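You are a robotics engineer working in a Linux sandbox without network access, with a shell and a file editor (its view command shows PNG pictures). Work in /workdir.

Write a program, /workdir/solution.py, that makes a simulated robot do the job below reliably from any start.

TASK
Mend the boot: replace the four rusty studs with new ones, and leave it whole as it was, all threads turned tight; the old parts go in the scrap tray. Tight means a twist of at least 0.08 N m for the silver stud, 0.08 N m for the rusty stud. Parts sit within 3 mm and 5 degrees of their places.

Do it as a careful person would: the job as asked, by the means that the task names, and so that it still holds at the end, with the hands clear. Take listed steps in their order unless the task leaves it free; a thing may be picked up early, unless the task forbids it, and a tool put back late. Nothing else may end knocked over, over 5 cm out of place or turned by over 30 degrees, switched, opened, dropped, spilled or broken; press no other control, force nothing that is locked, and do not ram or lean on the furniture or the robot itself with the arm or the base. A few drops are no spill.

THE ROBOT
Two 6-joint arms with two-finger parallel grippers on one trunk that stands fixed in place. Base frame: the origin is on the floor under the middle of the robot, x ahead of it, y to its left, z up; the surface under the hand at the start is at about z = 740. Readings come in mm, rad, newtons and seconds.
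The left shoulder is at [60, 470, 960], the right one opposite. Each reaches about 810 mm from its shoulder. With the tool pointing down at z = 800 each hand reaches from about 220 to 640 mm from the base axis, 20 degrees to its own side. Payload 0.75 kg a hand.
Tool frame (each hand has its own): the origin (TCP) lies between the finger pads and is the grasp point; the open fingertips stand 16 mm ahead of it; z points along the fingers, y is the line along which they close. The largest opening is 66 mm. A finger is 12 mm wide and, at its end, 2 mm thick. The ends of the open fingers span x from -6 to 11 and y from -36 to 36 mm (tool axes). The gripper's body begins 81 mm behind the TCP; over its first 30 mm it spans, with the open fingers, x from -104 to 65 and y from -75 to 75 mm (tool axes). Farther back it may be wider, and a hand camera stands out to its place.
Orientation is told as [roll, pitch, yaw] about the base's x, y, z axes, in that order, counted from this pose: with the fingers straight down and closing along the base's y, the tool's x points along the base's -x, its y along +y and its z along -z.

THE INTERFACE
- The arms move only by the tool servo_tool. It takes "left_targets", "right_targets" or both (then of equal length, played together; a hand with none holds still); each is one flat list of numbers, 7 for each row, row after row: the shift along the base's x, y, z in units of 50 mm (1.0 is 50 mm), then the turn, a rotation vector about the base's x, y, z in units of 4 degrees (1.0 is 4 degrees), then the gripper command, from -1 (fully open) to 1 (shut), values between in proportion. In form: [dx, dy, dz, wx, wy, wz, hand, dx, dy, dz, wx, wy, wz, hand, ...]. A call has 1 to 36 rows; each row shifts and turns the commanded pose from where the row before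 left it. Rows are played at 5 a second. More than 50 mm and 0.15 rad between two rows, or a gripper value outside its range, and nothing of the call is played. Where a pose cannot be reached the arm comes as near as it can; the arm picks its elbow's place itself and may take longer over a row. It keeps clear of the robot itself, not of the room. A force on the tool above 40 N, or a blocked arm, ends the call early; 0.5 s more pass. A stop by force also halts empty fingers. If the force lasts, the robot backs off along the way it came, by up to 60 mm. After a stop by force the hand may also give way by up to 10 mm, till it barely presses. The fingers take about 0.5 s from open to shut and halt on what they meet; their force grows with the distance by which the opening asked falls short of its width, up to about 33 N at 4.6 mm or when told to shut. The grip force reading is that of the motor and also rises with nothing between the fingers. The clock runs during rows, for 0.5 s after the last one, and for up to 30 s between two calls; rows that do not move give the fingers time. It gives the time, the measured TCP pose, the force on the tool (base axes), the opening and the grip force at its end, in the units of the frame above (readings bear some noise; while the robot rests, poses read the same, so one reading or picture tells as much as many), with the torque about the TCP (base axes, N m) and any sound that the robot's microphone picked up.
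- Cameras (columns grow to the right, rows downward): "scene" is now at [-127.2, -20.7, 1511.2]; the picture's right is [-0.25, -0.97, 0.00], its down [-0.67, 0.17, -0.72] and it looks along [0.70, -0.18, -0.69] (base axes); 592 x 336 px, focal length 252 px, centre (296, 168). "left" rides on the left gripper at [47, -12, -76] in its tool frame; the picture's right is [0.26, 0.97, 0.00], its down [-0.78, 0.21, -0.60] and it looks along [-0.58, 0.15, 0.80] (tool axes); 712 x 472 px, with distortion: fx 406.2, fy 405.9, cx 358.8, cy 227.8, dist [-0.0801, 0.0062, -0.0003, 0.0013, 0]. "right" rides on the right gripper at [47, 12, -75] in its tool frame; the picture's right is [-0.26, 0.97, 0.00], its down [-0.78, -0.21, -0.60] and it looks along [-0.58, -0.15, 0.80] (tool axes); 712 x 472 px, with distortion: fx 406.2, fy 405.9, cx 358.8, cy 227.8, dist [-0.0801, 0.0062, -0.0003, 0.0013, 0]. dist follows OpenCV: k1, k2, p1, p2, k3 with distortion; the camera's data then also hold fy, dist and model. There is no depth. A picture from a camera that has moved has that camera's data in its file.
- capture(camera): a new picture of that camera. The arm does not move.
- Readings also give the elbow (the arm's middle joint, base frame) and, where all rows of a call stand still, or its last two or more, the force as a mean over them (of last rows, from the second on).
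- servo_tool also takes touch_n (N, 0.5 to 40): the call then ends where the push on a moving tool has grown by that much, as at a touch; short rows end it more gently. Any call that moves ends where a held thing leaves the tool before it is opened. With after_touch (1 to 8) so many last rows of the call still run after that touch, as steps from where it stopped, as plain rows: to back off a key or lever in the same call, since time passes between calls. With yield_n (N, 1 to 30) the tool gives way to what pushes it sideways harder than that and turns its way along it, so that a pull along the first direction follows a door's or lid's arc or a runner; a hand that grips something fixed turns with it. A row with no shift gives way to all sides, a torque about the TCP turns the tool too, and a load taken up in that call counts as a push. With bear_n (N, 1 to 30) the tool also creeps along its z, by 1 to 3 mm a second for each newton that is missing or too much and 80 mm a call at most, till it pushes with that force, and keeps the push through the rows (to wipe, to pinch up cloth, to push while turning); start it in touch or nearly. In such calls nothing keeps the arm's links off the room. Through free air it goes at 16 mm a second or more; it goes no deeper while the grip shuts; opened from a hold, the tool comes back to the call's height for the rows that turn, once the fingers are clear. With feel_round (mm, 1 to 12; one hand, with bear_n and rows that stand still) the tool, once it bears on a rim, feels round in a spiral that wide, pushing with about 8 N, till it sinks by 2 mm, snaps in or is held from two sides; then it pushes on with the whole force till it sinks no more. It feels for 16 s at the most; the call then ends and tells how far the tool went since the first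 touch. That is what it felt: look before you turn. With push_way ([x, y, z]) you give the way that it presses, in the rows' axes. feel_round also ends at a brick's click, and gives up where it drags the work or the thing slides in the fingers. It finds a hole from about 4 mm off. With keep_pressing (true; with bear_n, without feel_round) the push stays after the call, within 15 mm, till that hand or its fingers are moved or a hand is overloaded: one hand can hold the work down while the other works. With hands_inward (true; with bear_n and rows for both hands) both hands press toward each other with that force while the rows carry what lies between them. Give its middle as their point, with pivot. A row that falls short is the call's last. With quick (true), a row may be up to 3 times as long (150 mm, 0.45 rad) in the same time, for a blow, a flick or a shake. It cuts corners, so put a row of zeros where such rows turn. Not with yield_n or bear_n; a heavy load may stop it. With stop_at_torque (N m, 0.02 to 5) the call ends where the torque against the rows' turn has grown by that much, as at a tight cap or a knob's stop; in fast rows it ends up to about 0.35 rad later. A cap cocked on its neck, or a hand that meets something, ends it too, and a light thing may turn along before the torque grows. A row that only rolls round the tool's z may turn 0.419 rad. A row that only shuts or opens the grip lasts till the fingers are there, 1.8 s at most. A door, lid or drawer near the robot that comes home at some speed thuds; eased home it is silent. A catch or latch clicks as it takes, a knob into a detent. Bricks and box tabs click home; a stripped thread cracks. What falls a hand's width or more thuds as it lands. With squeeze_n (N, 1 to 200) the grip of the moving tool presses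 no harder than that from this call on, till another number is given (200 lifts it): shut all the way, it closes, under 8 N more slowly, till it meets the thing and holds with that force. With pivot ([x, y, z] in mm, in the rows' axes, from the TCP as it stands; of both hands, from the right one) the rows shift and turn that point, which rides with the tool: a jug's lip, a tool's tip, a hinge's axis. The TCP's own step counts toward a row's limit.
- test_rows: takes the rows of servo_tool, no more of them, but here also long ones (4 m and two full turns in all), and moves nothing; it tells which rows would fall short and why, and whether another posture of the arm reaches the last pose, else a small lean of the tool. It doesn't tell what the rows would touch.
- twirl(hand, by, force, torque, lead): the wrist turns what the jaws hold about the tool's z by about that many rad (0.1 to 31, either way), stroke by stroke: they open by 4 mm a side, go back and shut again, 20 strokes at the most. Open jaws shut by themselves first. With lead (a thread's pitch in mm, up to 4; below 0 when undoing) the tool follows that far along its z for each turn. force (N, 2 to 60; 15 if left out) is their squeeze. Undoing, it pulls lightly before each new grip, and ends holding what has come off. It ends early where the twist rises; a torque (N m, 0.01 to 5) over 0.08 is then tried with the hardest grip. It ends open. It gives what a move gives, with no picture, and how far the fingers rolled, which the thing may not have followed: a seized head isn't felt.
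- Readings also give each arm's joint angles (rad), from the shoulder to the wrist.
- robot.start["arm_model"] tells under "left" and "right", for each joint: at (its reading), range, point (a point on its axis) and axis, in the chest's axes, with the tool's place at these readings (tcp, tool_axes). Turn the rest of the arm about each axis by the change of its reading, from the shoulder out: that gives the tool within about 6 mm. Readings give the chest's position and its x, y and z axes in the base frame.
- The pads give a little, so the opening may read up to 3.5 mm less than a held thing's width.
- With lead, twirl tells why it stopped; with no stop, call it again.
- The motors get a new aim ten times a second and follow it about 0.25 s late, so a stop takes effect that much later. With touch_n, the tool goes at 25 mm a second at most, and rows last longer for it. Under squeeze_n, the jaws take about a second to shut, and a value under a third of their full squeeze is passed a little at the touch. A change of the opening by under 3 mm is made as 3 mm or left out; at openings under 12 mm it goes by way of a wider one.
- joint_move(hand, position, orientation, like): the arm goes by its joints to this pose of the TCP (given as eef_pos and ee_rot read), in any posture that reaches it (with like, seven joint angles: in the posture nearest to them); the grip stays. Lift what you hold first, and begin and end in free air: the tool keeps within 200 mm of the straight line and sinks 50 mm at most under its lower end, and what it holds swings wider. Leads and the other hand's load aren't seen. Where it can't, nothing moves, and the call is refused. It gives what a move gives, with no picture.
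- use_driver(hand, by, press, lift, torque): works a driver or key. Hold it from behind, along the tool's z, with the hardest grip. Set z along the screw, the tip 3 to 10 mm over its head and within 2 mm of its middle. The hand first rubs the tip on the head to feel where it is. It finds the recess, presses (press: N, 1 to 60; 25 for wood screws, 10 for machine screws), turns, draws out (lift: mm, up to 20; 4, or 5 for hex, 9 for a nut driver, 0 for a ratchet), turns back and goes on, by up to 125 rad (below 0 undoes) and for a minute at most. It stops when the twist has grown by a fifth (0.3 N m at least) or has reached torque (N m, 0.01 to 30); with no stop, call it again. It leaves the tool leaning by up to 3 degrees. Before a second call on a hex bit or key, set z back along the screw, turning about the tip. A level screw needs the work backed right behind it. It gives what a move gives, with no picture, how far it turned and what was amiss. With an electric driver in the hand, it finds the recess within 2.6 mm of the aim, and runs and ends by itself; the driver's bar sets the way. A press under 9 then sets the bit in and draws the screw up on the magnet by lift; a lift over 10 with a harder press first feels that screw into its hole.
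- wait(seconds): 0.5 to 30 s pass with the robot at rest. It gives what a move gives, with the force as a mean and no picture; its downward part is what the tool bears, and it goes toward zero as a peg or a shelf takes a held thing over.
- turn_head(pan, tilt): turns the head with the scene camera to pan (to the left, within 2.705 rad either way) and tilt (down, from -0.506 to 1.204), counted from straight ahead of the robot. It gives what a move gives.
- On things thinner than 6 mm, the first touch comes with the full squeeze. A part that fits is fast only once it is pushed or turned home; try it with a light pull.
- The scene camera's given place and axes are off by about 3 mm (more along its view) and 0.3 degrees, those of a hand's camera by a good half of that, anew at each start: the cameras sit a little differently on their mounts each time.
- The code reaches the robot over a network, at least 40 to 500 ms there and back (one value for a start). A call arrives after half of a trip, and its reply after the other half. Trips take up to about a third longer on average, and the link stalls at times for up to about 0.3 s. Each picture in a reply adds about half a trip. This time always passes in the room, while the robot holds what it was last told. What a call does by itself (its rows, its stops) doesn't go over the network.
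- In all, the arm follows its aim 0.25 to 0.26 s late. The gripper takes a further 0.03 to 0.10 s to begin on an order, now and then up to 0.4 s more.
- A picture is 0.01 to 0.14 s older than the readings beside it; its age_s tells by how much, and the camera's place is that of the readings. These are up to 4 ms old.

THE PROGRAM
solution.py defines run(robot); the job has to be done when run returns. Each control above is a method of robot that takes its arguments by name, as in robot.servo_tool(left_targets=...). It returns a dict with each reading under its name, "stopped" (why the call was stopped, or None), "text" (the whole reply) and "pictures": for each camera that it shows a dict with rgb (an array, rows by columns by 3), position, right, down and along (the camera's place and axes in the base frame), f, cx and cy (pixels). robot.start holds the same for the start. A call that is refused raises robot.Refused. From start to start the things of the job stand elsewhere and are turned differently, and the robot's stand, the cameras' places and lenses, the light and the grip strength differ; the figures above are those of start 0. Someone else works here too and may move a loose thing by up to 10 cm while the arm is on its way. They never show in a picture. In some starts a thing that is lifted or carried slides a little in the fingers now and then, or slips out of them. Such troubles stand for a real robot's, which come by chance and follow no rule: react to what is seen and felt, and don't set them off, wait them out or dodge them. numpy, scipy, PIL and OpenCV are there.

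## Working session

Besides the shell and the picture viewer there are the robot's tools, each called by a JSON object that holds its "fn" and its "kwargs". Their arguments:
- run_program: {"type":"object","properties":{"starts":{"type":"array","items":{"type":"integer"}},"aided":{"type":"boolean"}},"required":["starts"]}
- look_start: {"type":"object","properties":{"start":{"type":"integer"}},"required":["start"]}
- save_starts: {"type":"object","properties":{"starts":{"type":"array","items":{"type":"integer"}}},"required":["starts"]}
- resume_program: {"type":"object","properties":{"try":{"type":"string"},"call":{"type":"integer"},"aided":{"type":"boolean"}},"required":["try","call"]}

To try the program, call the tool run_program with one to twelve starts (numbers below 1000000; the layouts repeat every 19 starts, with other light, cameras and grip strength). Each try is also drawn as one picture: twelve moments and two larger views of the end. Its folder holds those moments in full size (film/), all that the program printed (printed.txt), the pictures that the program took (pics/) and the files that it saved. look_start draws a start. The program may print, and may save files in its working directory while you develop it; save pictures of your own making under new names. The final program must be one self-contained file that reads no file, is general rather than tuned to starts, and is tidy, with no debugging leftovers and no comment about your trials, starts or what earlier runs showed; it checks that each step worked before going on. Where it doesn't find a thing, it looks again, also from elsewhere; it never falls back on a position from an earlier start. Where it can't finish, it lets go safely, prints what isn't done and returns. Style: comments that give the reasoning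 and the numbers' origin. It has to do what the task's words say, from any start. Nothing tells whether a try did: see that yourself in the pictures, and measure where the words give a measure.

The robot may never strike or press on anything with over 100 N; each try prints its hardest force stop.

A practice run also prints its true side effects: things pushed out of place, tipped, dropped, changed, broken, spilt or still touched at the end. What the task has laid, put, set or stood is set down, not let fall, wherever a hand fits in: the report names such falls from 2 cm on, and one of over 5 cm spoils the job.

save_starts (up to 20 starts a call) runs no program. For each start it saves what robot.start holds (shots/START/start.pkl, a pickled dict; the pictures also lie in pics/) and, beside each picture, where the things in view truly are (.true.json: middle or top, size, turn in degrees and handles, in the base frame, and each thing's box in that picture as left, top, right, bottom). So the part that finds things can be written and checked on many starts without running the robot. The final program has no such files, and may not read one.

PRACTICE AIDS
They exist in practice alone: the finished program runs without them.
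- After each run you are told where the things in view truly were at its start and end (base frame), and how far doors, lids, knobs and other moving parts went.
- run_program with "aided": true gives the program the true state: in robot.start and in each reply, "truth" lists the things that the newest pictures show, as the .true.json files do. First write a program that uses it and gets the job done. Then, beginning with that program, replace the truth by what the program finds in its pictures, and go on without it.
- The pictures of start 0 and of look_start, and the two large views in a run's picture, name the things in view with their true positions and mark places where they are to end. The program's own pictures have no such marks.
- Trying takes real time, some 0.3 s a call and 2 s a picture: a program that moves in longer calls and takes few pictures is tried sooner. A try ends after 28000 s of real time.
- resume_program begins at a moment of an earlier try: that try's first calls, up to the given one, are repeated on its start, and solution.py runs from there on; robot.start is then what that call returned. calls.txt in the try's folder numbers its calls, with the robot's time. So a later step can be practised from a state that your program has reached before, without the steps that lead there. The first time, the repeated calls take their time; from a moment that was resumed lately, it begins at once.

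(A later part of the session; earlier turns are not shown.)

```bash
cd /workdir && ls && wc -l p/*.py src/*.py
```

```text
a1.py
a10.py
a11.py
a2.py
a3.py
a4.py
a5.py
a6.py
a7.py
a8.py
a9.py
b1.py
b2.py
b3.py
b4.py
b5.py
b6.py
b7.py
b8.py
cal1.pkl
cal2.pkl
cal8.pkl
crop.py
holes.pkl
kin0.py
lg.py
mk.sh
mont.py
o.sh
off.py
p
pics
plot.py
rc2.pkl
rc6.pkl
rc8.pkl
runs
shots
solution.py
src
start0
top.txt
tr.py
v
  111 p/10_geometry.py
  197 p/20_vision.py
  200 p/30_arm.py
   57 p/35_room.py
   54 p/40_calib.py
   62 p/50_boot.py
   96 p/55_thread.py
   78 src/base0.py
   34 src/dev.py
   27 src/e1.py
   19 src/e2.py
   16 src/e3.py
   10 src/e4.py
   44 src/e5.py
   18 src/e6.py
   43 src/e7.py
   16 src/guard.py
   72 src/vis0.py
 1154 total
```

```bash
cd /workdir && cat p/10_geometry.py p/20_vision.py
```

```text
"""Replace the four rusty studs of an upturned football boot with the four new ones.

Lengths are in mm, angles in rad; a pose is a 4 x 4 matrix.
"""
import itertools

import cv2
import numpy as np
from scipy.optimize import least_squares
from scipy.spatial.transform import Rotation

# ---------------------------------------------------------------------------- the things
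TABLE = 740.0                  # from the task
SEAT = TABLE + 131.0           # middle of a seated stud's barrel, measured on the boot's stand

# Outlines as (radius, height over the barrel's middle), measured in close pictures.
STEM = [(2.5, -9.4), (2.5, -4.0)]
BOSS = [(10.5, -10.0), (10.5, -4.0)]
BARREL = [(9.15, -4.0), (9.15, 4.0), (6.9, 5.5)]
NEW_TIP = [(4.8, 11.6)]
WORN_TIP = [(6.3, 7.8)]


class Trouble(Exception):
    """A step did not work, and trying it again has not helped."""


# ---------------------------------------------------------------------------- geometry
UP = np.array([0.0, 0.0, 1.0])
DOWNWARD = np.diag([-1.0, 1.0, -1.0])      # the tool's axes at roll = pitch = yaw = 0
norm, inverse = np.linalg.norm, np.linalg.inv


def unit(v):
    return np.asarray(v, float) / (norm(v, axis=-1, keepdims=True) + 1e-12)


def wrap(angle, period=2 * np.pi):
    return (angle + period / 2) % period - period / 2


def bearing(v):
    return np.arctan2(v[1], v[0])


def direction(tilt, azimuth):
    """Unit vector(s) that lean by tilt from the vertical toward azimuth."""
    tilt, azimuth = np.broadcast_arrays(tilt, azimuth)
    return np.stack([np.sin(tilt) * np.cos(azimuth), np.sin(tilt) * np.sin(azimuth), np.cos(tilt)], -1)


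def turn(vector):
    return cv2.Rodrigues(np.asarray(vector, float))[0]


def turn_vector(matrix):
    return Rotation.from_matrix(matrix[:3, :3]).as_rotvec()


def turn_between(a, b):
    return turn(unit(np.cross(a, b)) * np.arccos(np.clip(a @ b, -1, 1)))


def about_y(angle):
    c, s = np.cos(angle), np.sin(angle)
    return np.array([[c, 0, s], [0, 1, 0], [-s, 0, c]])


def about_z(angle):
    c, s = np.cos(angle), np.sin(angle)
    return np.array([[c, -s, 0], [s, c, 0], [0, 0, 1]])


def frame(axes, point, inner=(0, 0, 0)):
    """The pose with these axes whose own point `inner` lies at `point`."""
    pose = np.eye(4)
    pose[:3, :3], pose[:3, 3] = axes, point - axes @ inner
    return pose


def carry(pose, points):
    return np.asarray(points, float) @ pose[:3, :3].T + pose[:3, 3]


def shifted(pose, step):
    return frame(pose[:3, :3], pose[:3, 3] + step)


def blend(a, b, share):
    spin = turn_vector(b @ inverse(a))
    return frame(turn(spin * share) @ a[:3, :3], a[:3, 3] + (b - a)[:3, 3] * share)


def attitude(azimuth, tilt, roll=0.0):
    """Tool axes with the fingers leaning toward azimuth; roll 0 has the camera underneath."""
    return about_z(azimuth) @ about_y(-tilt) @ DOWNWARD @ about_z(roll)


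def climb(score, guess, spread, rounds=7, count=150):
    """Maximise a score that is too rough for gradients by the cross-entropy method."""
    dice = np.random.default_rng(0)
    guess, cover = np.array(guess, float), np.diag(np.square(spread))
    for _ in range(rounds):
        root = np.linalg.cholesky(cover + 1e-12 * np.eye(len(guess)))
        trials = guess + dice.standard_normal((count, len(guess))) @ root.T
        steps = trials[np.argsort(-score(trials))[:count // 8]] - guess
        cover = 0.25 * cover + 0.75 * steps.T @ steps / len(steps)
        guess = guess + steps.mean(0)
    return guess, score(guess[None])[0]


# ---------------------------------------------------------------------------- seeing
FINGERTIP = 16.0               # ahead of the TCP, from the task
FULL_GAP = 66.0


def finger_corners(back, side, gap):
    """A finger's cross-section `back` mm behind its end: inner corners first, camera side second.

    The taper was measured from the fingers' outline in the hand cameras."""
    low, high, thick = -1.5 - 0.21 * back, 8.2 + 0.21 * back, 2 + 0.39 * min(back, 52)
    return np.array([[x, side * (gap / 2 + y), FINGERTIP - back] for y in (0, thick) for x in (low, high)])


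class View:
    """A hand camera's picture; its place follows the arm's calibration as that gets better."""

    def __init__(self, arm, picture, joints, gap):
        self.arm, self.joints, self.gap, self.rgb = arm, joints, gap, picture["rgb"]
        self.lens = np.array([[picture["f"], 0, picture["cx"]], [0, picture["fy"], picture["cy"]], [0, 0, 1]])
        self.distortion = np.asarray(picture["dist"], float)
        self.free = np.zeros(self.rgb.shape[:2], np.uint8)      # 1 where no finger is in the way
        self.free[2:-2, 2:-2] = 1
        for side in (-1, 1):
            knuckle = finger_corners(70, side, gap) + [[0, 0, 0], [10, 0, 0]] * 2
            for part in ([finger_corners(0, side, gap), finger_corners(52, side, gap)],
                         [finger_corners(50, side, gap), knuckle]):
                hull = cv2.convexHull(np.int32(self.pixels(np.vstack(part), arm.mount)))
                cv2.fillConvexPoly(self.free, hull, 0)
                cv2.polylines(self.free, [hull], True, 0, 8)

    @property
    def tool(self):
        return self.arm.true_pose(self.joints)

    @property
    def camera(self):
        return self.tool @ self.arm.mount

    def pixels(self, points, camera=None):
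        camera = self.camera if camera is None else camera
        seen = (points - camera[:3, 3]) @ camera[:3, :3]
        x, y = (seen[..., i] / np.maximum(seen[..., 2], 1) for i in (0, 1))
        k1, k2, p1, p2 = self.distortion[:4]
        rr = np.minimum(x * x + y * y, 4)
        scale = 1 + k1 * rr + k2 * rr * rr + 2 * (p1 * y + p2 * x)
        return np.stack([x * scale + p2 * rr, y * scale + p1 * rr], -1) @ self.lens[:2, :2] + self.lens[:2, 2]

    def on_level(self, pixels, height):
        """Where the rays through these pixels meet a level plane."""
        flat = cv2.undistortPoints(np.asarray(pixels, float).reshape(-1, 1, 2), self.lens, self.distortion)
        camera = self.camera
        rays = np.c_[flat[:, 0], np.ones(len(flat))] @ camera[:3, :3].T
        return camera[:3, 3] + rays * (height - camera[2, 3]) / np.minimum(rays[:, 2:], -0.01)

    def shows(self, point, radius=10.0):
        """The share of a ball round the point that lies in the picture and beside the fingers."""
        spots = point + radius * np.vstack([np.eye(3), -np.eye(3), np.zeros(3)]) @ self.camera[:3, :3].T
        return sample(self.free, self.pixels(spots)[None], cv2.INTER_NEAREST).mean()

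    def colours(self):
        return cv2.split(cv2.GaussianBlur(self.rgb.astype(np.float32), (0, 0), 1))


def sample(image, pixels, method=cv2.INTER_LINEAR):
    return cv2.remap(image, pixels.astype(np.float32), None, method)


def fit_mount(view):
    """The camera's true place on the hand, from where the dark fingers show in its picture."""
    share = np.linspace(0.1, 0.9, 16)[:, None]
    points, outward = [], []
    for side in (-1, 1):
        end, root = finger_corners(0, side, view.gap), finger_corners(33, side, view.gap)
        for a, b in ((root[3], end[3]), (end[1], end[0]), (end[0], root[0])):
            along = unit(np.diff(view.pixels(np.array([a, b]), view.arm.mount), axis=0)[0])
            points.append(a + share * (b - a))
            outward += [side * np.array([-along[1], along[0]])] * len(share)
    points, outward, step = np.vstack(points), np.array(outward), np.zeros(3)
    for blur in (5.0, 2.0, 1.0):
        grey = cv2.GaussianBlur(view.rgb.astype(np.float32).mean(2), (0, 0), blur)

        def contrast(steps):
            edge = view.pixels(points - steps[:, None], view.arm.mount)
            rise = sample(grey, edge + blur * outward) - sample(grey, edge - blur * outward)
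            return np.sqrt(np.maximum(rise, 0)).mean(1)
        step = climb(contrast, step, [0.4 * blur] * 3, rounds=10)[0]
    return shifted(view.arm.mount, step)


class Shape:
    """The visible edges of a turned part, tabulated by the angle between its axis and the eye."""
    STEP, SAMPLES = np.radians(3), 96

    def __init__(self, outline, faint):
        radii, heights = np.array(outline).T
        self.points, self.tangents, self.length = [], [], []
        for angle in np.arange(61) * self.STEP:
            eye = direction(angle, 0)
            points, tangents = self.edges(outline, faint, eye)
            ray = points[:, None] + np.arange(0.5, 24, 0.75)[:, None] * eye
            solid = np.interp(ray[..., 2], heights + np.arange(len(radii)) * 1e-6, radii, 0, 0)
            hidden = (norm(ray[..., :2], axis=-1) < solid - 0.03).any(1)
            run = np.cumsum(norm(np.cross(tangents, eye), axis=1) * ~hidden)
            chosen = np.searchsorted(run, (np.arange(self.SAMPLES) + 0.5) / self.SAMPLES * run[-1])
            self.points.append(points[chosen])
            self.tangents.append(unit(tangents[chosen]))
            self.length.append(run[-1])
        self.points, self.tangents, self.length = map(np.float32, (self.points, self.tangents, self.length))

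    @staticmethod
    def edges(outline, faint, eye):
        """Points on the rims and flanks, with tangents as long as the piece each stands for."""
        points, tangents = [], []
        for index, (radius, height) in enumerate(outline):
            angles = np.linspace(0, 2 * np.pi, int(12 * radius), endpoint=False)
            points.append(radius * direction(np.pi / 2, angles) + height * UP)
            weight = radius * angles[1] * (0.5 if index in faint else 1)
            tangents.append(weight * direction(np.pi / 2, angles + np.pi / 2))
        share = (np.arange(12)[:, None] + 0.5) / 12
        for (r0, h0), (r1, h1) in zip(outline, outline[1:]):
            cosine = (r1 - r0) * eye[2] / ((h1 - h0) * eye[0] + 1e-9)
            if abs(cosine) < 1 and h1 > h0:
                for side in (-1, 1):
                    out = direction(np.pi / 2, side * np.arccos(cosine))
                    a, b = out * r0 + h0 * UP, out * r1 + h1 * UP
                    points.append(a + share * (b - a))
                    tangents.append(np.tile((b - a) / 12, (12, 1)))
        return np.vstack(points), np.vstack(tangents)


# Hollow corners give weaker edges than rims do, so they count half.
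LOOSE = {"new": Shape(STEM + BARREL + NEW_TIP, (1, 4)), "rusty": Shape(STEM + BARREL + WORN_TIP, (1, 4, 5))}
SEATED = {"new": Shape(BOSS + BARREL + NEW_TIP, (1, 4)), "rusty": Shape(BOSS + BARREL + WORN_TIP, (1, 4, 5))}


class Patch:
    """The part of a picture round one point, as a field of edge directions.

    Bright steel mirrors its surroundings and has no colour of its own, so studs are matched by
    the direction of edges alone, whichever side is the darker."""
    SCALE, MIDDLE = 4, 88      # pixels per mm, and the 22 mm to each side that this gives

    def __init__(self, view, point):
        camera = view.camera
        self.eye, self.distance = camera[:3, 3], norm(point - camera[:3, 3])
        ahead = unit(point - self.eye)
        right = unit(np.cross(camera[:3, 1], ahead))
        self.axes = np.c_[right, np.cross(ahead, right), ahead]
        steps = np.arange(-self.MIDDLE, self.MIDDLE + 1) / self.SCALE
        pixels = view.pixels(point + np.dstack(np.meshgrid(steps, steps)) @ self.axes.T[:2])
        self.rgb = sample(view.rgb, pixels, cv2.INTER_CUBIC)
        self.free = sample(view.free, pixels, cv2.INTER_NEAREST)
        grain = float(self.distance / view.lens[0, 0] * self.SCALE)     # one camera pixel, in ours
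        light = cv2.GaussianBlur(np.log(self.rgb.astype(np.float32) + 25), (0, 0), max(0.7 * grain, 0.9))
        gx, gy = (cv2.Scharr(light, -1, *order, scale=grain / 32) for order in ((1, 0), (0, 1)))
        power = (gx * gx + gy * gy).mean(2) + 0.012 ** 2                # the cameras' noise
        level = np.sqrt(power * cv2.GaussianBlur(power, (0, 0), 2 * max(grain, 1.3)))
        self.sharp = np.dstack([(gx * gx - gy * gy).mean(2), (2 * gx * gy).mean(2)]) * (self.free / level)[..., None]
        self.soft = cv2.GaussianBlur(self.sharp, (0, 0), 0.55 * self.SCALE)

    def outline(self, shape, centres, axes):
        centres, axes = np.float32((centres - self.eye) @ self.axes), np.float32(axes @ self.axes)
        eye = -centres / norm(centres, axis=1, keepdims=True)
        row = np.rint(np.arccos(np.clip((eye * axes).sum(1), -1, 1)) / shape.STEP).astype(int)
        across = np.float32(unit(np.cross(axes, eye) + 1e-7))
        own = np.stack([np.cross(across, axes), across, axes], 1)
        points, tangents = shape.points[row] @ own + centres[:, None], shape.tangents[row] @ own
        flat = points[..., :2] / points[..., 2:]
        pixels = flat * float(self.distance * self.SCALE) + self.MIDDLE
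        return pixels, tangents[..., :2] - flat * tangents[..., 2:], shape.length[row]

    def score(self, shape, centres, axes, soft=False):
        """How well each pose of the shape agrees: about 0 by chance, 0.5 to 1.3 when right."""
        pixels, tangents, length = self.outline(shape, *np.broadcast_arrays(centres, axes))
        field = sample(self.soft if soft else self.sharp, pixels)
        tx, ty = tangents[..., 0], tangents[..., 1]
        agreement = (field[..., 0] * (ty * ty - tx * tx) - field[..., 1] * 2 * tx * ty) / (tx * tx + ty * ty + 1e-6)
        return agreement.mean(1) * np.sqrt(length / 110)


def spot_upright(view, shape, guess, reach=5.0):
    """Find an upright shape near the guess in one picture; gives its middle and the score."""
    patch = Patch(view, guess)
    steps = np.arange(-reach, reach + 0.1, 0.5)
    trials = guess + np.dstack(np.meshgrid(steps, steps)).reshape(-1, 2) @ patch.axes.T[:2]
    best = trials[np.argmax(patch.score(shape, trials, UP, soft=True))]
    step, score = climb(lambda x: patch.score(shape, best + x @ patch.axes.T, UP), np.zeros(3), [0.3, 0.3, 2.0])
    return best + patch.axes @ step, score


def blobs(mask, least=12):
    """The connected parts of a mask, each as an array of its pixels."""
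    count, labels, stats, _ = cv2.connectedComponentsWithStats(mask.astype(np.uint8))
    return [np.argwhere(labels[y:y + h, x:x + w] == index)[:, ::-1] + [x, y]
            for index, (x, y, w, h, area) in enumerate(stats) if index and area >= least]
```

```bash
cd /workdir && cat p/30_arm.py p/35_room.py
```

```text
# ---------------------------------------------------------------------------- the arms
# Link lengths as robot.start["arm_model"] gives them; its third joint is a dummy.
UPPER_ARM, FOREARM, HAND = np.array([60.0, 0.0, 300.0]), 300.0, 199.7
KINK = np.arctan2(UPPER_ARM[0], UPPER_ARM[2])


class Arm:
    """One arm, moved in true poses: its readings are corrected by what its camera has shown."""

    def __init__(self, robot, side):
        self.robot, self.side, self.reply = robot, side, robot.start
        model = robot.start["arm_model"][side]
        self.shoulder = np.round(np.add(model["point"][1], robot.start["chest position"]))
        self.low, self.high = np.delete(model["range"], 2, 0).T
        self.sense = np.array([1, 1, 1, 1, 1, 1] if side == "right" else [-1, 1, 1, -1, 1, -1])
        self.offsets, self.rise = np.zeros(6), 0.0              # true minus read: joints, height
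        self.given_mount = inverse(self.read_pose()) @ self.camera_pose(robot.start["pictures"][side])
        self.mount = self.given_mount
        self.trim = np.zeros((2, 6))            # what lead() has lately missed, going back and forth
        self.command, self.in_step = self.joints + self.lead(self.joints, np.zeros(6)), False
        self.opening = FULL_GAP

    # ---- kinematics
    def forward(self, joints):
        q = joints * self.sense
        upper = about_z(q[0]) @ about_y(q[1])
        fore = upper @ about_y(q[2])
        hand = fore @ about_z(q[3]) @ about_y(q[4]) @ about_z(q[5])
        return frame(hand, self.shoulder + upper @ UPPER_ARM + fore[:, 2] * FOREARM + hand[:, 2] * HAND)

    def backward(self, pose):
        """Joint angles for a pose, elbow up and wrist unflipped, whatever their limits."""
        wrist, upper = pose[:3, 3] - pose[:3, 2] * HAND - self.shoulder, norm(UPPER_ARM)
        bend = np.arccos(np.clip((wrist @ wrist - upper ** 2 - FOREARM ** 2) / (2 * upper * FOREARM), -1, 1))
        lean = np.arctan2(norm(wrist[:2]), wrist[2]) - np.arctan2(FOREARM * np.sin(bend), upper + FOREARM * np.cos(bend))
        rest = (about_z(bearing(wrist)) @ about_y(lean + bend)).T @ pose[:3, :3]
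        return self.sense * [bearing(wrist), lean - KINK, bend + KINK, bearing(rest[:, 2]),
                             np.arccos(np.clip(rest[2, 2], -1, 1)), np.arctan2(rest[2, 1], -rest[2, 0])]

    def true_pose(self, joints):
        return shifted(self.forward(joints + self.offsets), self.rise * UP)

    def joints_for(self, pose):
        return self.backward(shifted(pose, -self.rise * UP)) - self.offsets

    def room(self, pose, bend=0.55):
        """How far (rad) the pose is from the nearest limit; below 0 it is out of reach.

        With the elbow bent by less than `bend` the readings stray by up to 15 mm, and with a
        nearly straight wrist the two rolls swing about."""
        joints = self.joints_for(pose)
        return min((joints - self.low).min() - 0.03, (self.high - joints).min() - 0.03,
                   joints[2] - KINK - bend, joints[4] - 0.2)

    # ---- readings
    def reading(self, name):
        return np.asarray(self.reply[f"{self.side}_{name}"], float)

    def read_pose(self):
        return frame(Rotation.from_euler("xyz", self.reading("ee_rot")).as_matrix() @ DOWNWARD, self.reading("eef_pos"))

    @staticmethod
    def camera_pose(picture):
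        axes = np.array([picture["right"], picture["down"], picture["along"]]).T
        return frame(turn(turn_vector(axes)), np.asarray(picture["position"], float))

    @property
    def joints(self):
        return self.backward(self.read_pose())

    @property
    def pose(self):
        return self.true_pose(self.joints)

    @property
    def gap(self):
        return float(self.reading("finger_gap"))

    @property
    def push(self):
        """The upward force on the tool, good to 1 N: the shoulder's friction hardly shows in its torque."""
        lever = (self.reading("eef_pos") - self.shoulder) / 1000
        torque = np.cross(lever, self.reading("wrist_force")) + self.reading("wrist_torque")
        return torque @ np.cross(lever, UP) / (lever[:2] @ lever[:2])

    def look(self):
        picture = self.robot.capture(camera=self.side)["pictures"][self.side]
        return View(self, picture, self.backward(self.camera_pose(picture) @ inverse(self.given_mount)), self.gap)

    # ---- moving
    def lead(self, q, heading):
        """How far the command must lie beyond the angles q to bring the soft joints there.

        Sag and friction (mrad) were fitted to free moves; both grow with the weight on a joint."""
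        fore = np.sin(q[1] + q[2])
        hand = fore * np.cos(q[4]) + np.cos(q[1] + q[2]) * np.sin(q[4]) * np.cos(q[3])
        shoulder, elbow = 0.5 * np.sin(q[1] + KINK) + 0.4 * fore + 0.1 * hand, 0.75 * fore + 0.25 * hand
        sag = np.array([0, 28 * shoulder, 11 * elbow, -15 * fore * np.sin(q[3]) * np.sin(q[4]), 9 * hand, 0])
        friction = np.array([2.5, 21 * abs(shoulder), 7 * elbow, 2.5, 4, 2.5])
        trim = np.where(heading > 0, self.trim[1], self.trim[0])
        return (friction * heading - sag) / 1000 + trim * abs(heading)

    def get_in_step(self):
        """Rows are steps from the commanded pose, which is only roughly known at first and after a
        stop; an error in it makes the hand wobble as it rolls. joint_move sets it outright."""
        if not self.in_step:
            self.command = np.clip(self.command, self.low + 0.15, self.high - [0.15, 0.02, 0.15, 0.15, 0.15, 0.15])
            pose = self.forward(self.command)
            self.reply = self.robot.joint_move(
                hand=self.side, position=pose[:3, 3].tolist(), like=np.insert(self.command, 2, 0).tolist(),
                orientation=Rotation.from_matrix(pose[:3, :3] @ DOWNWARD).as_euler("xyz").tolist())
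            self.in_step = not self.reply["stopped"]

    def send(self, commands, **options):
        """Play commanded joint angles as rows of servo_tool; gives the reason of a stop, or None."""
        rows, last, grip = [], self.forward(self.command), 1 - 2 * self.opening / FULL_GAP
        for command in commands:
            pose = self.forward(command)
            step, spin = (pose - last)[:3, 3], turn_vector(pose @ inverse(last))
            parts = int(max(norm(step) / 48, norm(spin) / 0.145) / (3 if options.get("quick") else 1)) + 1
            rows += [[*step / parts / 50, *np.degrees(spin) / parts / 4, grip]] * parts
            last = pose
        self.command = commands[-1]
        for first in range(0, len(rows), 36):
            targets = {f"{self.side}_targets": np.ravel(rows[first:first + 36]).tolist()}
            self.reply = self.robot.servo_tool(**targets, **options)
            if self.reply["stopped"]:
                self.command, self.in_step = self.joints, False
                return self.reply["stopped"]
        return None

    def follow(self, path, rest=1, learn=0.35, **options):
        """Go through these joint angles, leading each command across its joint's friction band.

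        `learn` is the share of the final miss that goes into the trim; 0 for moves in contact."""
        last, command, heading, commands = self.joints, self.command, np.zeros(6), []
        for joints in path:
            # Turning a joint back for less than the 1.5 mrad by which every move scatters only adds noise.
            moves = (abs(joints - last) > 0.0015) | ((joints - last) * heading > 0)
            heading, last = np.where(moves, np.sign(joints - last), heading), np.where(moves, joints, last)
            command = np.where(heading != 0, last + self.lead(last, heading), command)
            commands.append(command)
        stopped = self.send(commands + commands[-1:] * rest, **options)
        note_lag(self, last, heading, learn and not stopped, path)
        if not stopped:
            miss = learn * np.clip(last - self.joints, -0.015, 0.015)
            self.trim = np.clip(self.trim + miss * [heading < 0, heading > 0], -0.04, 0.04)
        return stopped

    def move(self, goal, speed=12.0, **options):
        """Go straight to the goal at `speed` mm a row at the most."""
        start = self.pose
        rows = max(norm((goal - start)[:3, 3]) / speed, norm(turn_vector(goal @ inverse(start))) / 0.1)
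        return self.follow([self.joints_for(blend(start, goal, share)) for share in eased(rows)], **options)

    def swing(self, start, goal):
        """Joint angles from one pose to another, evenly in the joints and so never out of reach."""
        a, b = self.joints_for(start), self.joints_for(goal)
        return [a + (b - a) * share for share in eased(max(abs(b - a) / [0.08, 0.08, 0.11, 0.18, 0.18, 0.3]))]

    def settle(self, goal, within=1.0, tries=4):
        """Correct until the fingertips are at the goal; gives what is left of the miss."""
        for attempt in range(tries + 1):
            miss = norm(carry(self.pose, FINGERTIP * UP) - carry(goal, FINGERTIP * UP))
            if miss < within or attempt == tries:
                return miss
            self.follow([self.joints_for(goal)], learn=0.5)

    def feel(self, way, force, step=2.0):
        """Go up (way > 0) or down by the shoulder alone; says whether that force was met on the way."""
        start, tip = self.joints, carry(self.pose, FINGERTIP * UP)
        heading, lever = np.array([0, -np.sign(way), 0, 0, 0, 0]), norm((tip - self.shoulder)[:2])
        for far in np.arange(1, 3 + (abs(way) + 2 * force) // step) * step:    # the arm gives up to 2 mm a newton
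            goal = start + heading * far / lever
            stopped = self.send([np.where(heading, goal + self.lead(goal, heading), self.command)] * 2)
            gone = carry(self.pose, FINGERTIP * UP) - tip
            note("  feel", far, gone, self.push, self.gap)
            if stopped or self.push * heading[1] > force:
                return True
            if gone[2] / way > 1:
                break
        return False

    def ease_off(self):
        """Take the strain out of all joints: command the middle of their friction bands."""
        self.send([self.joints + self.lead(self.joints, np.zeros(6))])

    def grip(self, opening, **options):
        """Move the fingers alone; a row that does only that lasts till they are there."""
        self.opening = opening
        self.send([self.command], **options)
        return self.gap


def eased(rows):
    """Shares of a way that is `rows` long at full speed, with a gentle start and end."""
    steps = np.r_[0.25, 0.6, np.ones(int(max(rows - 0.7, 0))), 0.6, 0.25] if rows > 0.5 else np.ones(2)
    return np.cumsum(steps) / steps.sum()


# ---------------------------------------------------------------------------- keeping clear
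def box(centre, yaw, half_length, half_width, top):
    """An obstacle that stands on the table."""
    return [centre[0], centre[1], yaw, half_length, half_width, top]


def lattice(x, y, z, step=18):
    return np.array(list(itertools.product(*(np.linspace(a, b, int((b - a) / step) + 2) for a, b in (x, y, z)))))


# Crossbar, hand camera, the bracket opposite it, and the wrist; from the task and from pictures.
BODY = np.vstack([lattice((-25, 33), (-75, 75), (-110, -81), 30), lattice((30, 65), (-30, 30), (-100, -72), 30),
                  lattice((-104, -55), (-23, 23), (-130, -85), 30), lattice((-35, 35), (-35, 35), (-230, -130), 50)])


def finger_points(gap):
    corners = np.array([finger_corners(back, side, gap) for side in (-1, 1) for back in (0, 5, 11, 18, 28, 40, 52, 66)])
    return np.vstack([corners.reshape(-1, 3), corners[:, :2].mean(1), corners[:, 2:].mean(1)])


def clearance(points, boxes):
    """The least distance from any of the points to the table or a box."""
    least = points[:, 2].min() - TABLE
    if len(boxes):
        x, y, yaw, half_length, half_width, top = np.array(boxes).T
        dx, dy = points[:, :1] - x, points[:, 1:2] - y
        outside = np.array([abs(dx * np.cos(yaw) + dy * np.sin(yaw)) - half_length,
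                            abs(dy * np.cos(yaw) - dx * np.sin(yaw)) - half_width, points[:, 2:] - top])
        least = min(least, (norm(np.maximum(outside, 0), axis=0) + np.minimum(outside.max(0), 0)).min())
    return least


def travel(arm, goal, boxes, margin=25.0, rest=2):
    """Swing to the goal by the lowest way that keeps the margin, or what the two ends leave of it."""
    arm.get_in_step()
    start, hand = arm.pose, np.vstack([finger_points(max(arm.gap, arm.opening)), BODY])
    need = min(margin, *(clearance(carry(end, hand), boxes) - 2 for end in (start, goal)))
    for height in min(start[2, 3], goal[2, 3]) + np.arange(0, 300, 25):
        ends = [shifted(end, max(height - end[2, 3], 0) * UP) for end in (start, goal)]
        stops = [start] + ends + [goal]
        path = [q for a, b in zip(stops, stops[1:]) if not np.allclose(a, b) for q in arm.swing(a, b)]
        if all(clearance(carry(arm.true_pose(q), hand), boxes) >= need for q in path):
            return arm.follow(path or [arm.joints], rest=rest, quick=True)
    raise Trouble("no free way for the arm")


def viewpoint(arm, target, distance, tilt=0.0, roll=0.0, side=0.0):
    """The tool pose whose camera looks at the target, tilted further where the reach needs it."""
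    for more in np.arange(0, 1.0, 0.1):
        outward = bearing(target - arm.shoulder)
        axes = turn(direction(np.pi / 2, outward) * side) @ attitude(outward, tilt + more, roll)
        pose = frame(axes, target, carry(arm.mount, distance * UP))
        if arm.room(pose, bend=0.7) > 0:
            return pose
    return None
```

```bash
cd /workdir && cat p/40_calib.py p/50_boot.py p/55_thread.py
```

```text
# ---------------------------------------------------------------------------- calibration
class Survey:
    """Fits an arm's joint offsets, and the places of some marks of known height, to their pixels."""
    # How far each offset (rad) and the height (mm) may be off; the task names 2 to 6 degrees in all.
    # The waist's offset only turns this arm's whole map, so it is left alone.
    DOUBT = np.array([0.0, 0.006, 0.006, 0.07, 0.07, 0.07, 5.0])

    def __init__(self, arm, marks):
        self.arm, self.marks, self.sightings = arm, np.array(marks), []

    def add(self, view, indices, pixels):
        if len(indices):
            self.sightings.append((view, list(indices), np.array(pixels)))

    def match(self, view, pixels):
        """Pair fresh pixels with the marks by the common shift that brings most of them together."""
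        if len(pixels) < 2:
            return
        apart = view.on_level(pixels, self.marks[0, 2])[:, None] - self.marks
        shift = max(apart.reshape(-1, 3), key=lambda s: (norm(apart - s, axis=2) < 15).sum() - norm(s) / 40)
        found, indices = np.nonzero(norm(apart - shift, axis=2) < 15)
        if len(found) >= 2:
            self.add(view, indices, np.array(pixels)[found])

    def solve(self):
        """Gives the typical miss in pixels."""
        def misses(x):
            self.arm.offsets, self.arm.rise = x[:6] * self.DOUBT[:6], x[6] * self.DOUBT[6]
            self.marks[:, :2] = before + x[7:].reshape(-1, 2)
            seen = [(view.pixels(self.marks[indices]) - pixels).ravel() for view, indices, pixels in self.sightings]
            return np.concatenate([0.5 * x[:7], 0.001 * x[7:]] + seen)
        before = self.marks[:, :2].copy()
        guess = np.r_[np.r_[self.arm.offsets, self.arm.rise] / (self.DOUBT + 1e-12), np.zeros(before.size)]
        best = least_squares(misses, guess, loss="soft_l1", max_nfev=30, ftol=1e-4, x_scale=1).x
        return np.median(abs(misses(best)[len(best):]))


def rust_mask(view):
    red, green, blue = view.colours()
    return (red > 1.2 * green) & (green > 1.25 * blue) & (green > 0.42 * red) & (red > blue + 14) & (view.free > 0)


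def rust_spots(view, height):
    """Pixels at the middle of each stud-sized patch of rust at this height."""
    spots, eye = [], view.camera[:3, 3]
    for blob in blobs(cv2.morphologyEx(rust_mask(view).astype(np.uint8), cv2.MORPH_CLOSE, np.ones((3, 3))), 40):
        point = view.on_level(blob.mean(0), height)[0]
        scale = (point - eye) @ view.camera[:3, 2] / view.lens[0, 0]
        short, long = 4 * scale * np.sqrt(np.linalg.eigvalsh(np.cov(blob.T)))
        if short > 11 and long < 28 and view.shows(point, 11) > 0.9:
            spots.append(blob.mean(0))
    return spots


# ---------------------------------------------------------------------------- the boot
ANYTHING = [box((550, -200), 0, 330, 800, SEAT + 25)]      # nothing on the table stands higher


def seated_rust(view):
    """Rust spots that have a dark sole round them and a seated stud's outline."""
    found = []
    for spot in rust_spots(view, SEAT + 2):
        point = view.on_level(spot, SEAT + 2)[0]
        nearer = unit(view.camera[:3, 3] - point)
        if max(spot_upright(view, SEATED["rusty"], point + nearer * step)[1] for step in (-15, 0, 15)) > 0.75:
            found.append(spot)
    return found


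class Boot:
    def __init__(self, arm):
        self.arm = arm
        self.calibrate(*self.search())

    def search(self):
        arm = self.arm
        view = arm.look()
        places = [arm.shoulder + direction(np.pi / 2, way) * far for far in (480, 330, 620) for way in (0.5, 1.0, 0.0)]
        for attempt in range(14):
            spots = seated_rust(view)
            if len(spots) == 4 and attempt:
                return view, spots
            near = len(spots) and attempt % 3 < 2
            target = view.on_level(spots, SEAT).mean(0) if near else np.r_[places[attempt % len(places)][:2], SEAT]
            travel(arm, viewpoint(arm, target, 290, -0.3, 0.4 * (attempt % 3 - 1)), ANYTHING)
            view = arm.look()
        raise Trouble("the boot's four rusty studs were not found")

    def calibrate(self, view, spots):
        arm = self.arm
        survey = Survey(arm, view.on_level(spots, SEAT + 2))
        survey.match(view, spots)
        views, middle = [view], survey.marks.mean(0)
        for distance, tilt, roll, side in ((220, -0.4, 0.5, 0), (200, -0.1, 1.5, 0.3), (230, 0.3, 2.6, 0), (220, 0.2, 0, 0.3),
                                           (200, -0.2, -0.6, -0.3), (200, 0.1, -1.6, -0.3), (240, 0.4, -2.6, 0)):
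            pose = viewpoint(arm, middle, distance, tilt, roll, side)
            if pose is not None:
                travel(arm, shifted(pose, max(SEAT + 70 - pose[2, 3], 0) * UP), ANYTHING)
                views.append(arm.look())
                survey.match(views[-1], rust_spots(views[-1], SEAT + 2))
                survey.solve()
        arm.mount = np.median([fit_mount(view) for view in views], axis=0)
        survey.solve()
        self.survey = Survey(arm, survey.marks - 2 * UP)
        for view in views:
            found = {i: spot_upright(view, SEATED["rusty"], mark) for i, mark in enumerate(self.seats) if view.shows(mark) > 0.9}
            good = [i for i in found if found[i][1] > 0.8]
            self.survey.add(view, good, [view.pixels(found[i][0]) for i in good])
        miss = self.survey.solve()
        note("boot", miss, np.degrees(arm.offsets), arm.rise, arm.mount[:3, 3], self.seats[:, :2], [len(s[1]) for s in self.survey.sightings])

    @property
    def seats(self):
        return self.survey.marks


# ---------------------------------------------------------------------------- turning a stud
PITCH = 0.9
CLEAR_GAP = 30.0               # 4.5 mm a side round the boss


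def grip_point(tilt, depth):
    """Where the barrel's middle lies in a tool that leans by tilt against the stud's axis.

    The fingers' lowest corner reaches `depth` below that middle, and the more they lean, the
    nearer it is to the axis, so that most of the barrel's flat stays covered."""
    c, s = np.cos(tilt), np.sin(abs(tilt))
    beside = 4.85 * max(1 - abs(tilt) / 0.75, 0)
    return np.array([3.35 + np.sign(tilt) * (4.85 - c * beside - s * depth), 0, FINGERTIP + s * beside - c * depth])


class Thread:
    """Turns the stud on one seat, stroke by stroke, looking at it before each new grip.

    twirl only rolls round the tool's z, but far seats are out of an upright hand's reach. So
    the hand leans as much as it must, and swings round the stud's axis as far as it then can."""

    def __init__(self, arm, seat, kind):
        self.arm, self.kind, self.centre, self.floor = arm, kind, seat.copy(), seat[2]
        self.outward = bearing(seat - arm.shoulder)
        swings, spans = np.arange(-2.8, 2.81, 0.05), {}
        for self.tilt in [0.0155, *np.arange(0.13, 0.74, 0.06)]:      # 0.0155 has the wrist on the stud's axis
            fine = [swing for swing in swings if arm.room(self.pose(swing), bend=0.6) > 0]
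            if fine:
                spans[self.tilt] = (fine[0], fine[-1])
        if not spans:
            raise Trouble("a stud is out of reach")
        self.tilt = max(spans, key=lambda tilt: np.ptp(spans[tilt]) - 0.9 * tilt)
        self.span = spans[self.tilt]
        note("thread", self.centre, norm((seat - arm.shoulder)[:2]), np.degrees(self.tilt), np.degrees(self.span))

    @property
    def height(self):
        return self.centre[2] - self.floor

    def pose(self, swing):
        depth = np.clip(2.0 + 0.6 * self.height, 2.0, 3.5)
        return frame(attitude(self.outward + swing, self.tilt), self.centre, grip_point(self.tilt, depth))

    def arc(self, angle):
        return angle * eased(abs(angle) / (0.4 if self.tilt < 0.05 else min(0.3, 0.1 / np.sin(self.tilt))))

    def sight(self, trust=0.35, reach=5.0):
        """Update the stud's place from a picture. Its size there tells the height only roughly."""
        view = self.arm.look()
        seen, score = spot_upright(view, (SEATED if self.height < 0.5 else LOOSE)[self.kind], self.centre, reach)
        note("  sight", seen - self.centre, score, "h", self.height, nearest_truth(self.centre))
        if score > 0.4:
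            self.centre = view.on_level(view.pixels(seen), self.centre[2] + trust * (seen[2] - self.centre[2]))[0]
        return score > 0.4

    def approach(self, swing, boxes):
        arm = self.arm
        arm.opening = CLEAR_GAP
        travel(arm, shifted(self.pose(swing), 30 * UP), boxes)
        self.sight(0.0, 12.0)
        arm.move(shifted(self.pose(swing), UP), 6)

    def take(self, swing, **options):
        arm = self.arm
        self.sight()
        miss = arm.settle(self.pose(swing), 1.5, 3)
        gap = arm.grip(0, **options)
        note("  take", miss, gap, carry(inverse(arm.pose), self.centre) - carry(inverse(self.pose(swing)), self.centre))
        return 13 < gap < 18.3

    def turn(self, angle, **options):
        """Turn the gripped stud; above 0 undoes it."""
        arm, start = self.arm, self.arm.pose
        axis = unit(carry(start, -HAND * UP) - self.centre) if self.tilt < 0.05 else UP
        held, lead = carry(inverse(start), self.centre), PITCH / (2 * np.pi) * UP
        path = [frame(turn(axis * a) @ start[:3, :3], self.centre + lead * a, held) for a in self.arc(angle)]
        stopped = arm.follow([arm.joints_for(pose) for pose in path], rest=0, learn=0, quick=True, **options)
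        self.centre = self.centre + lead * angle
        self.centre[2] = max(self.centre[2], self.floor)
        note("  turn", carry(arm.pose, held) - self.centre, arm.reading("wrist_force"), arm.reading("wrist_torque"), arm.gap)
        return stopped

    def go_back(self, start, end):
        arm = self.arm
        arm.opening = CLEAR_GAP
        arm.follow([arm.joints] + [arm.joints_for(self.pose(start + a)) for a in self.arc(end - start)], quick=True)

    def comes_off(self):
        """Pull with 4 N, well short of the 12 N or more that lift the boot's stand."""
        before = self.arm.command
        if not self.arm.feel(3.5, 4.0):
            return True
        self.arm.send([before])
        return False
```

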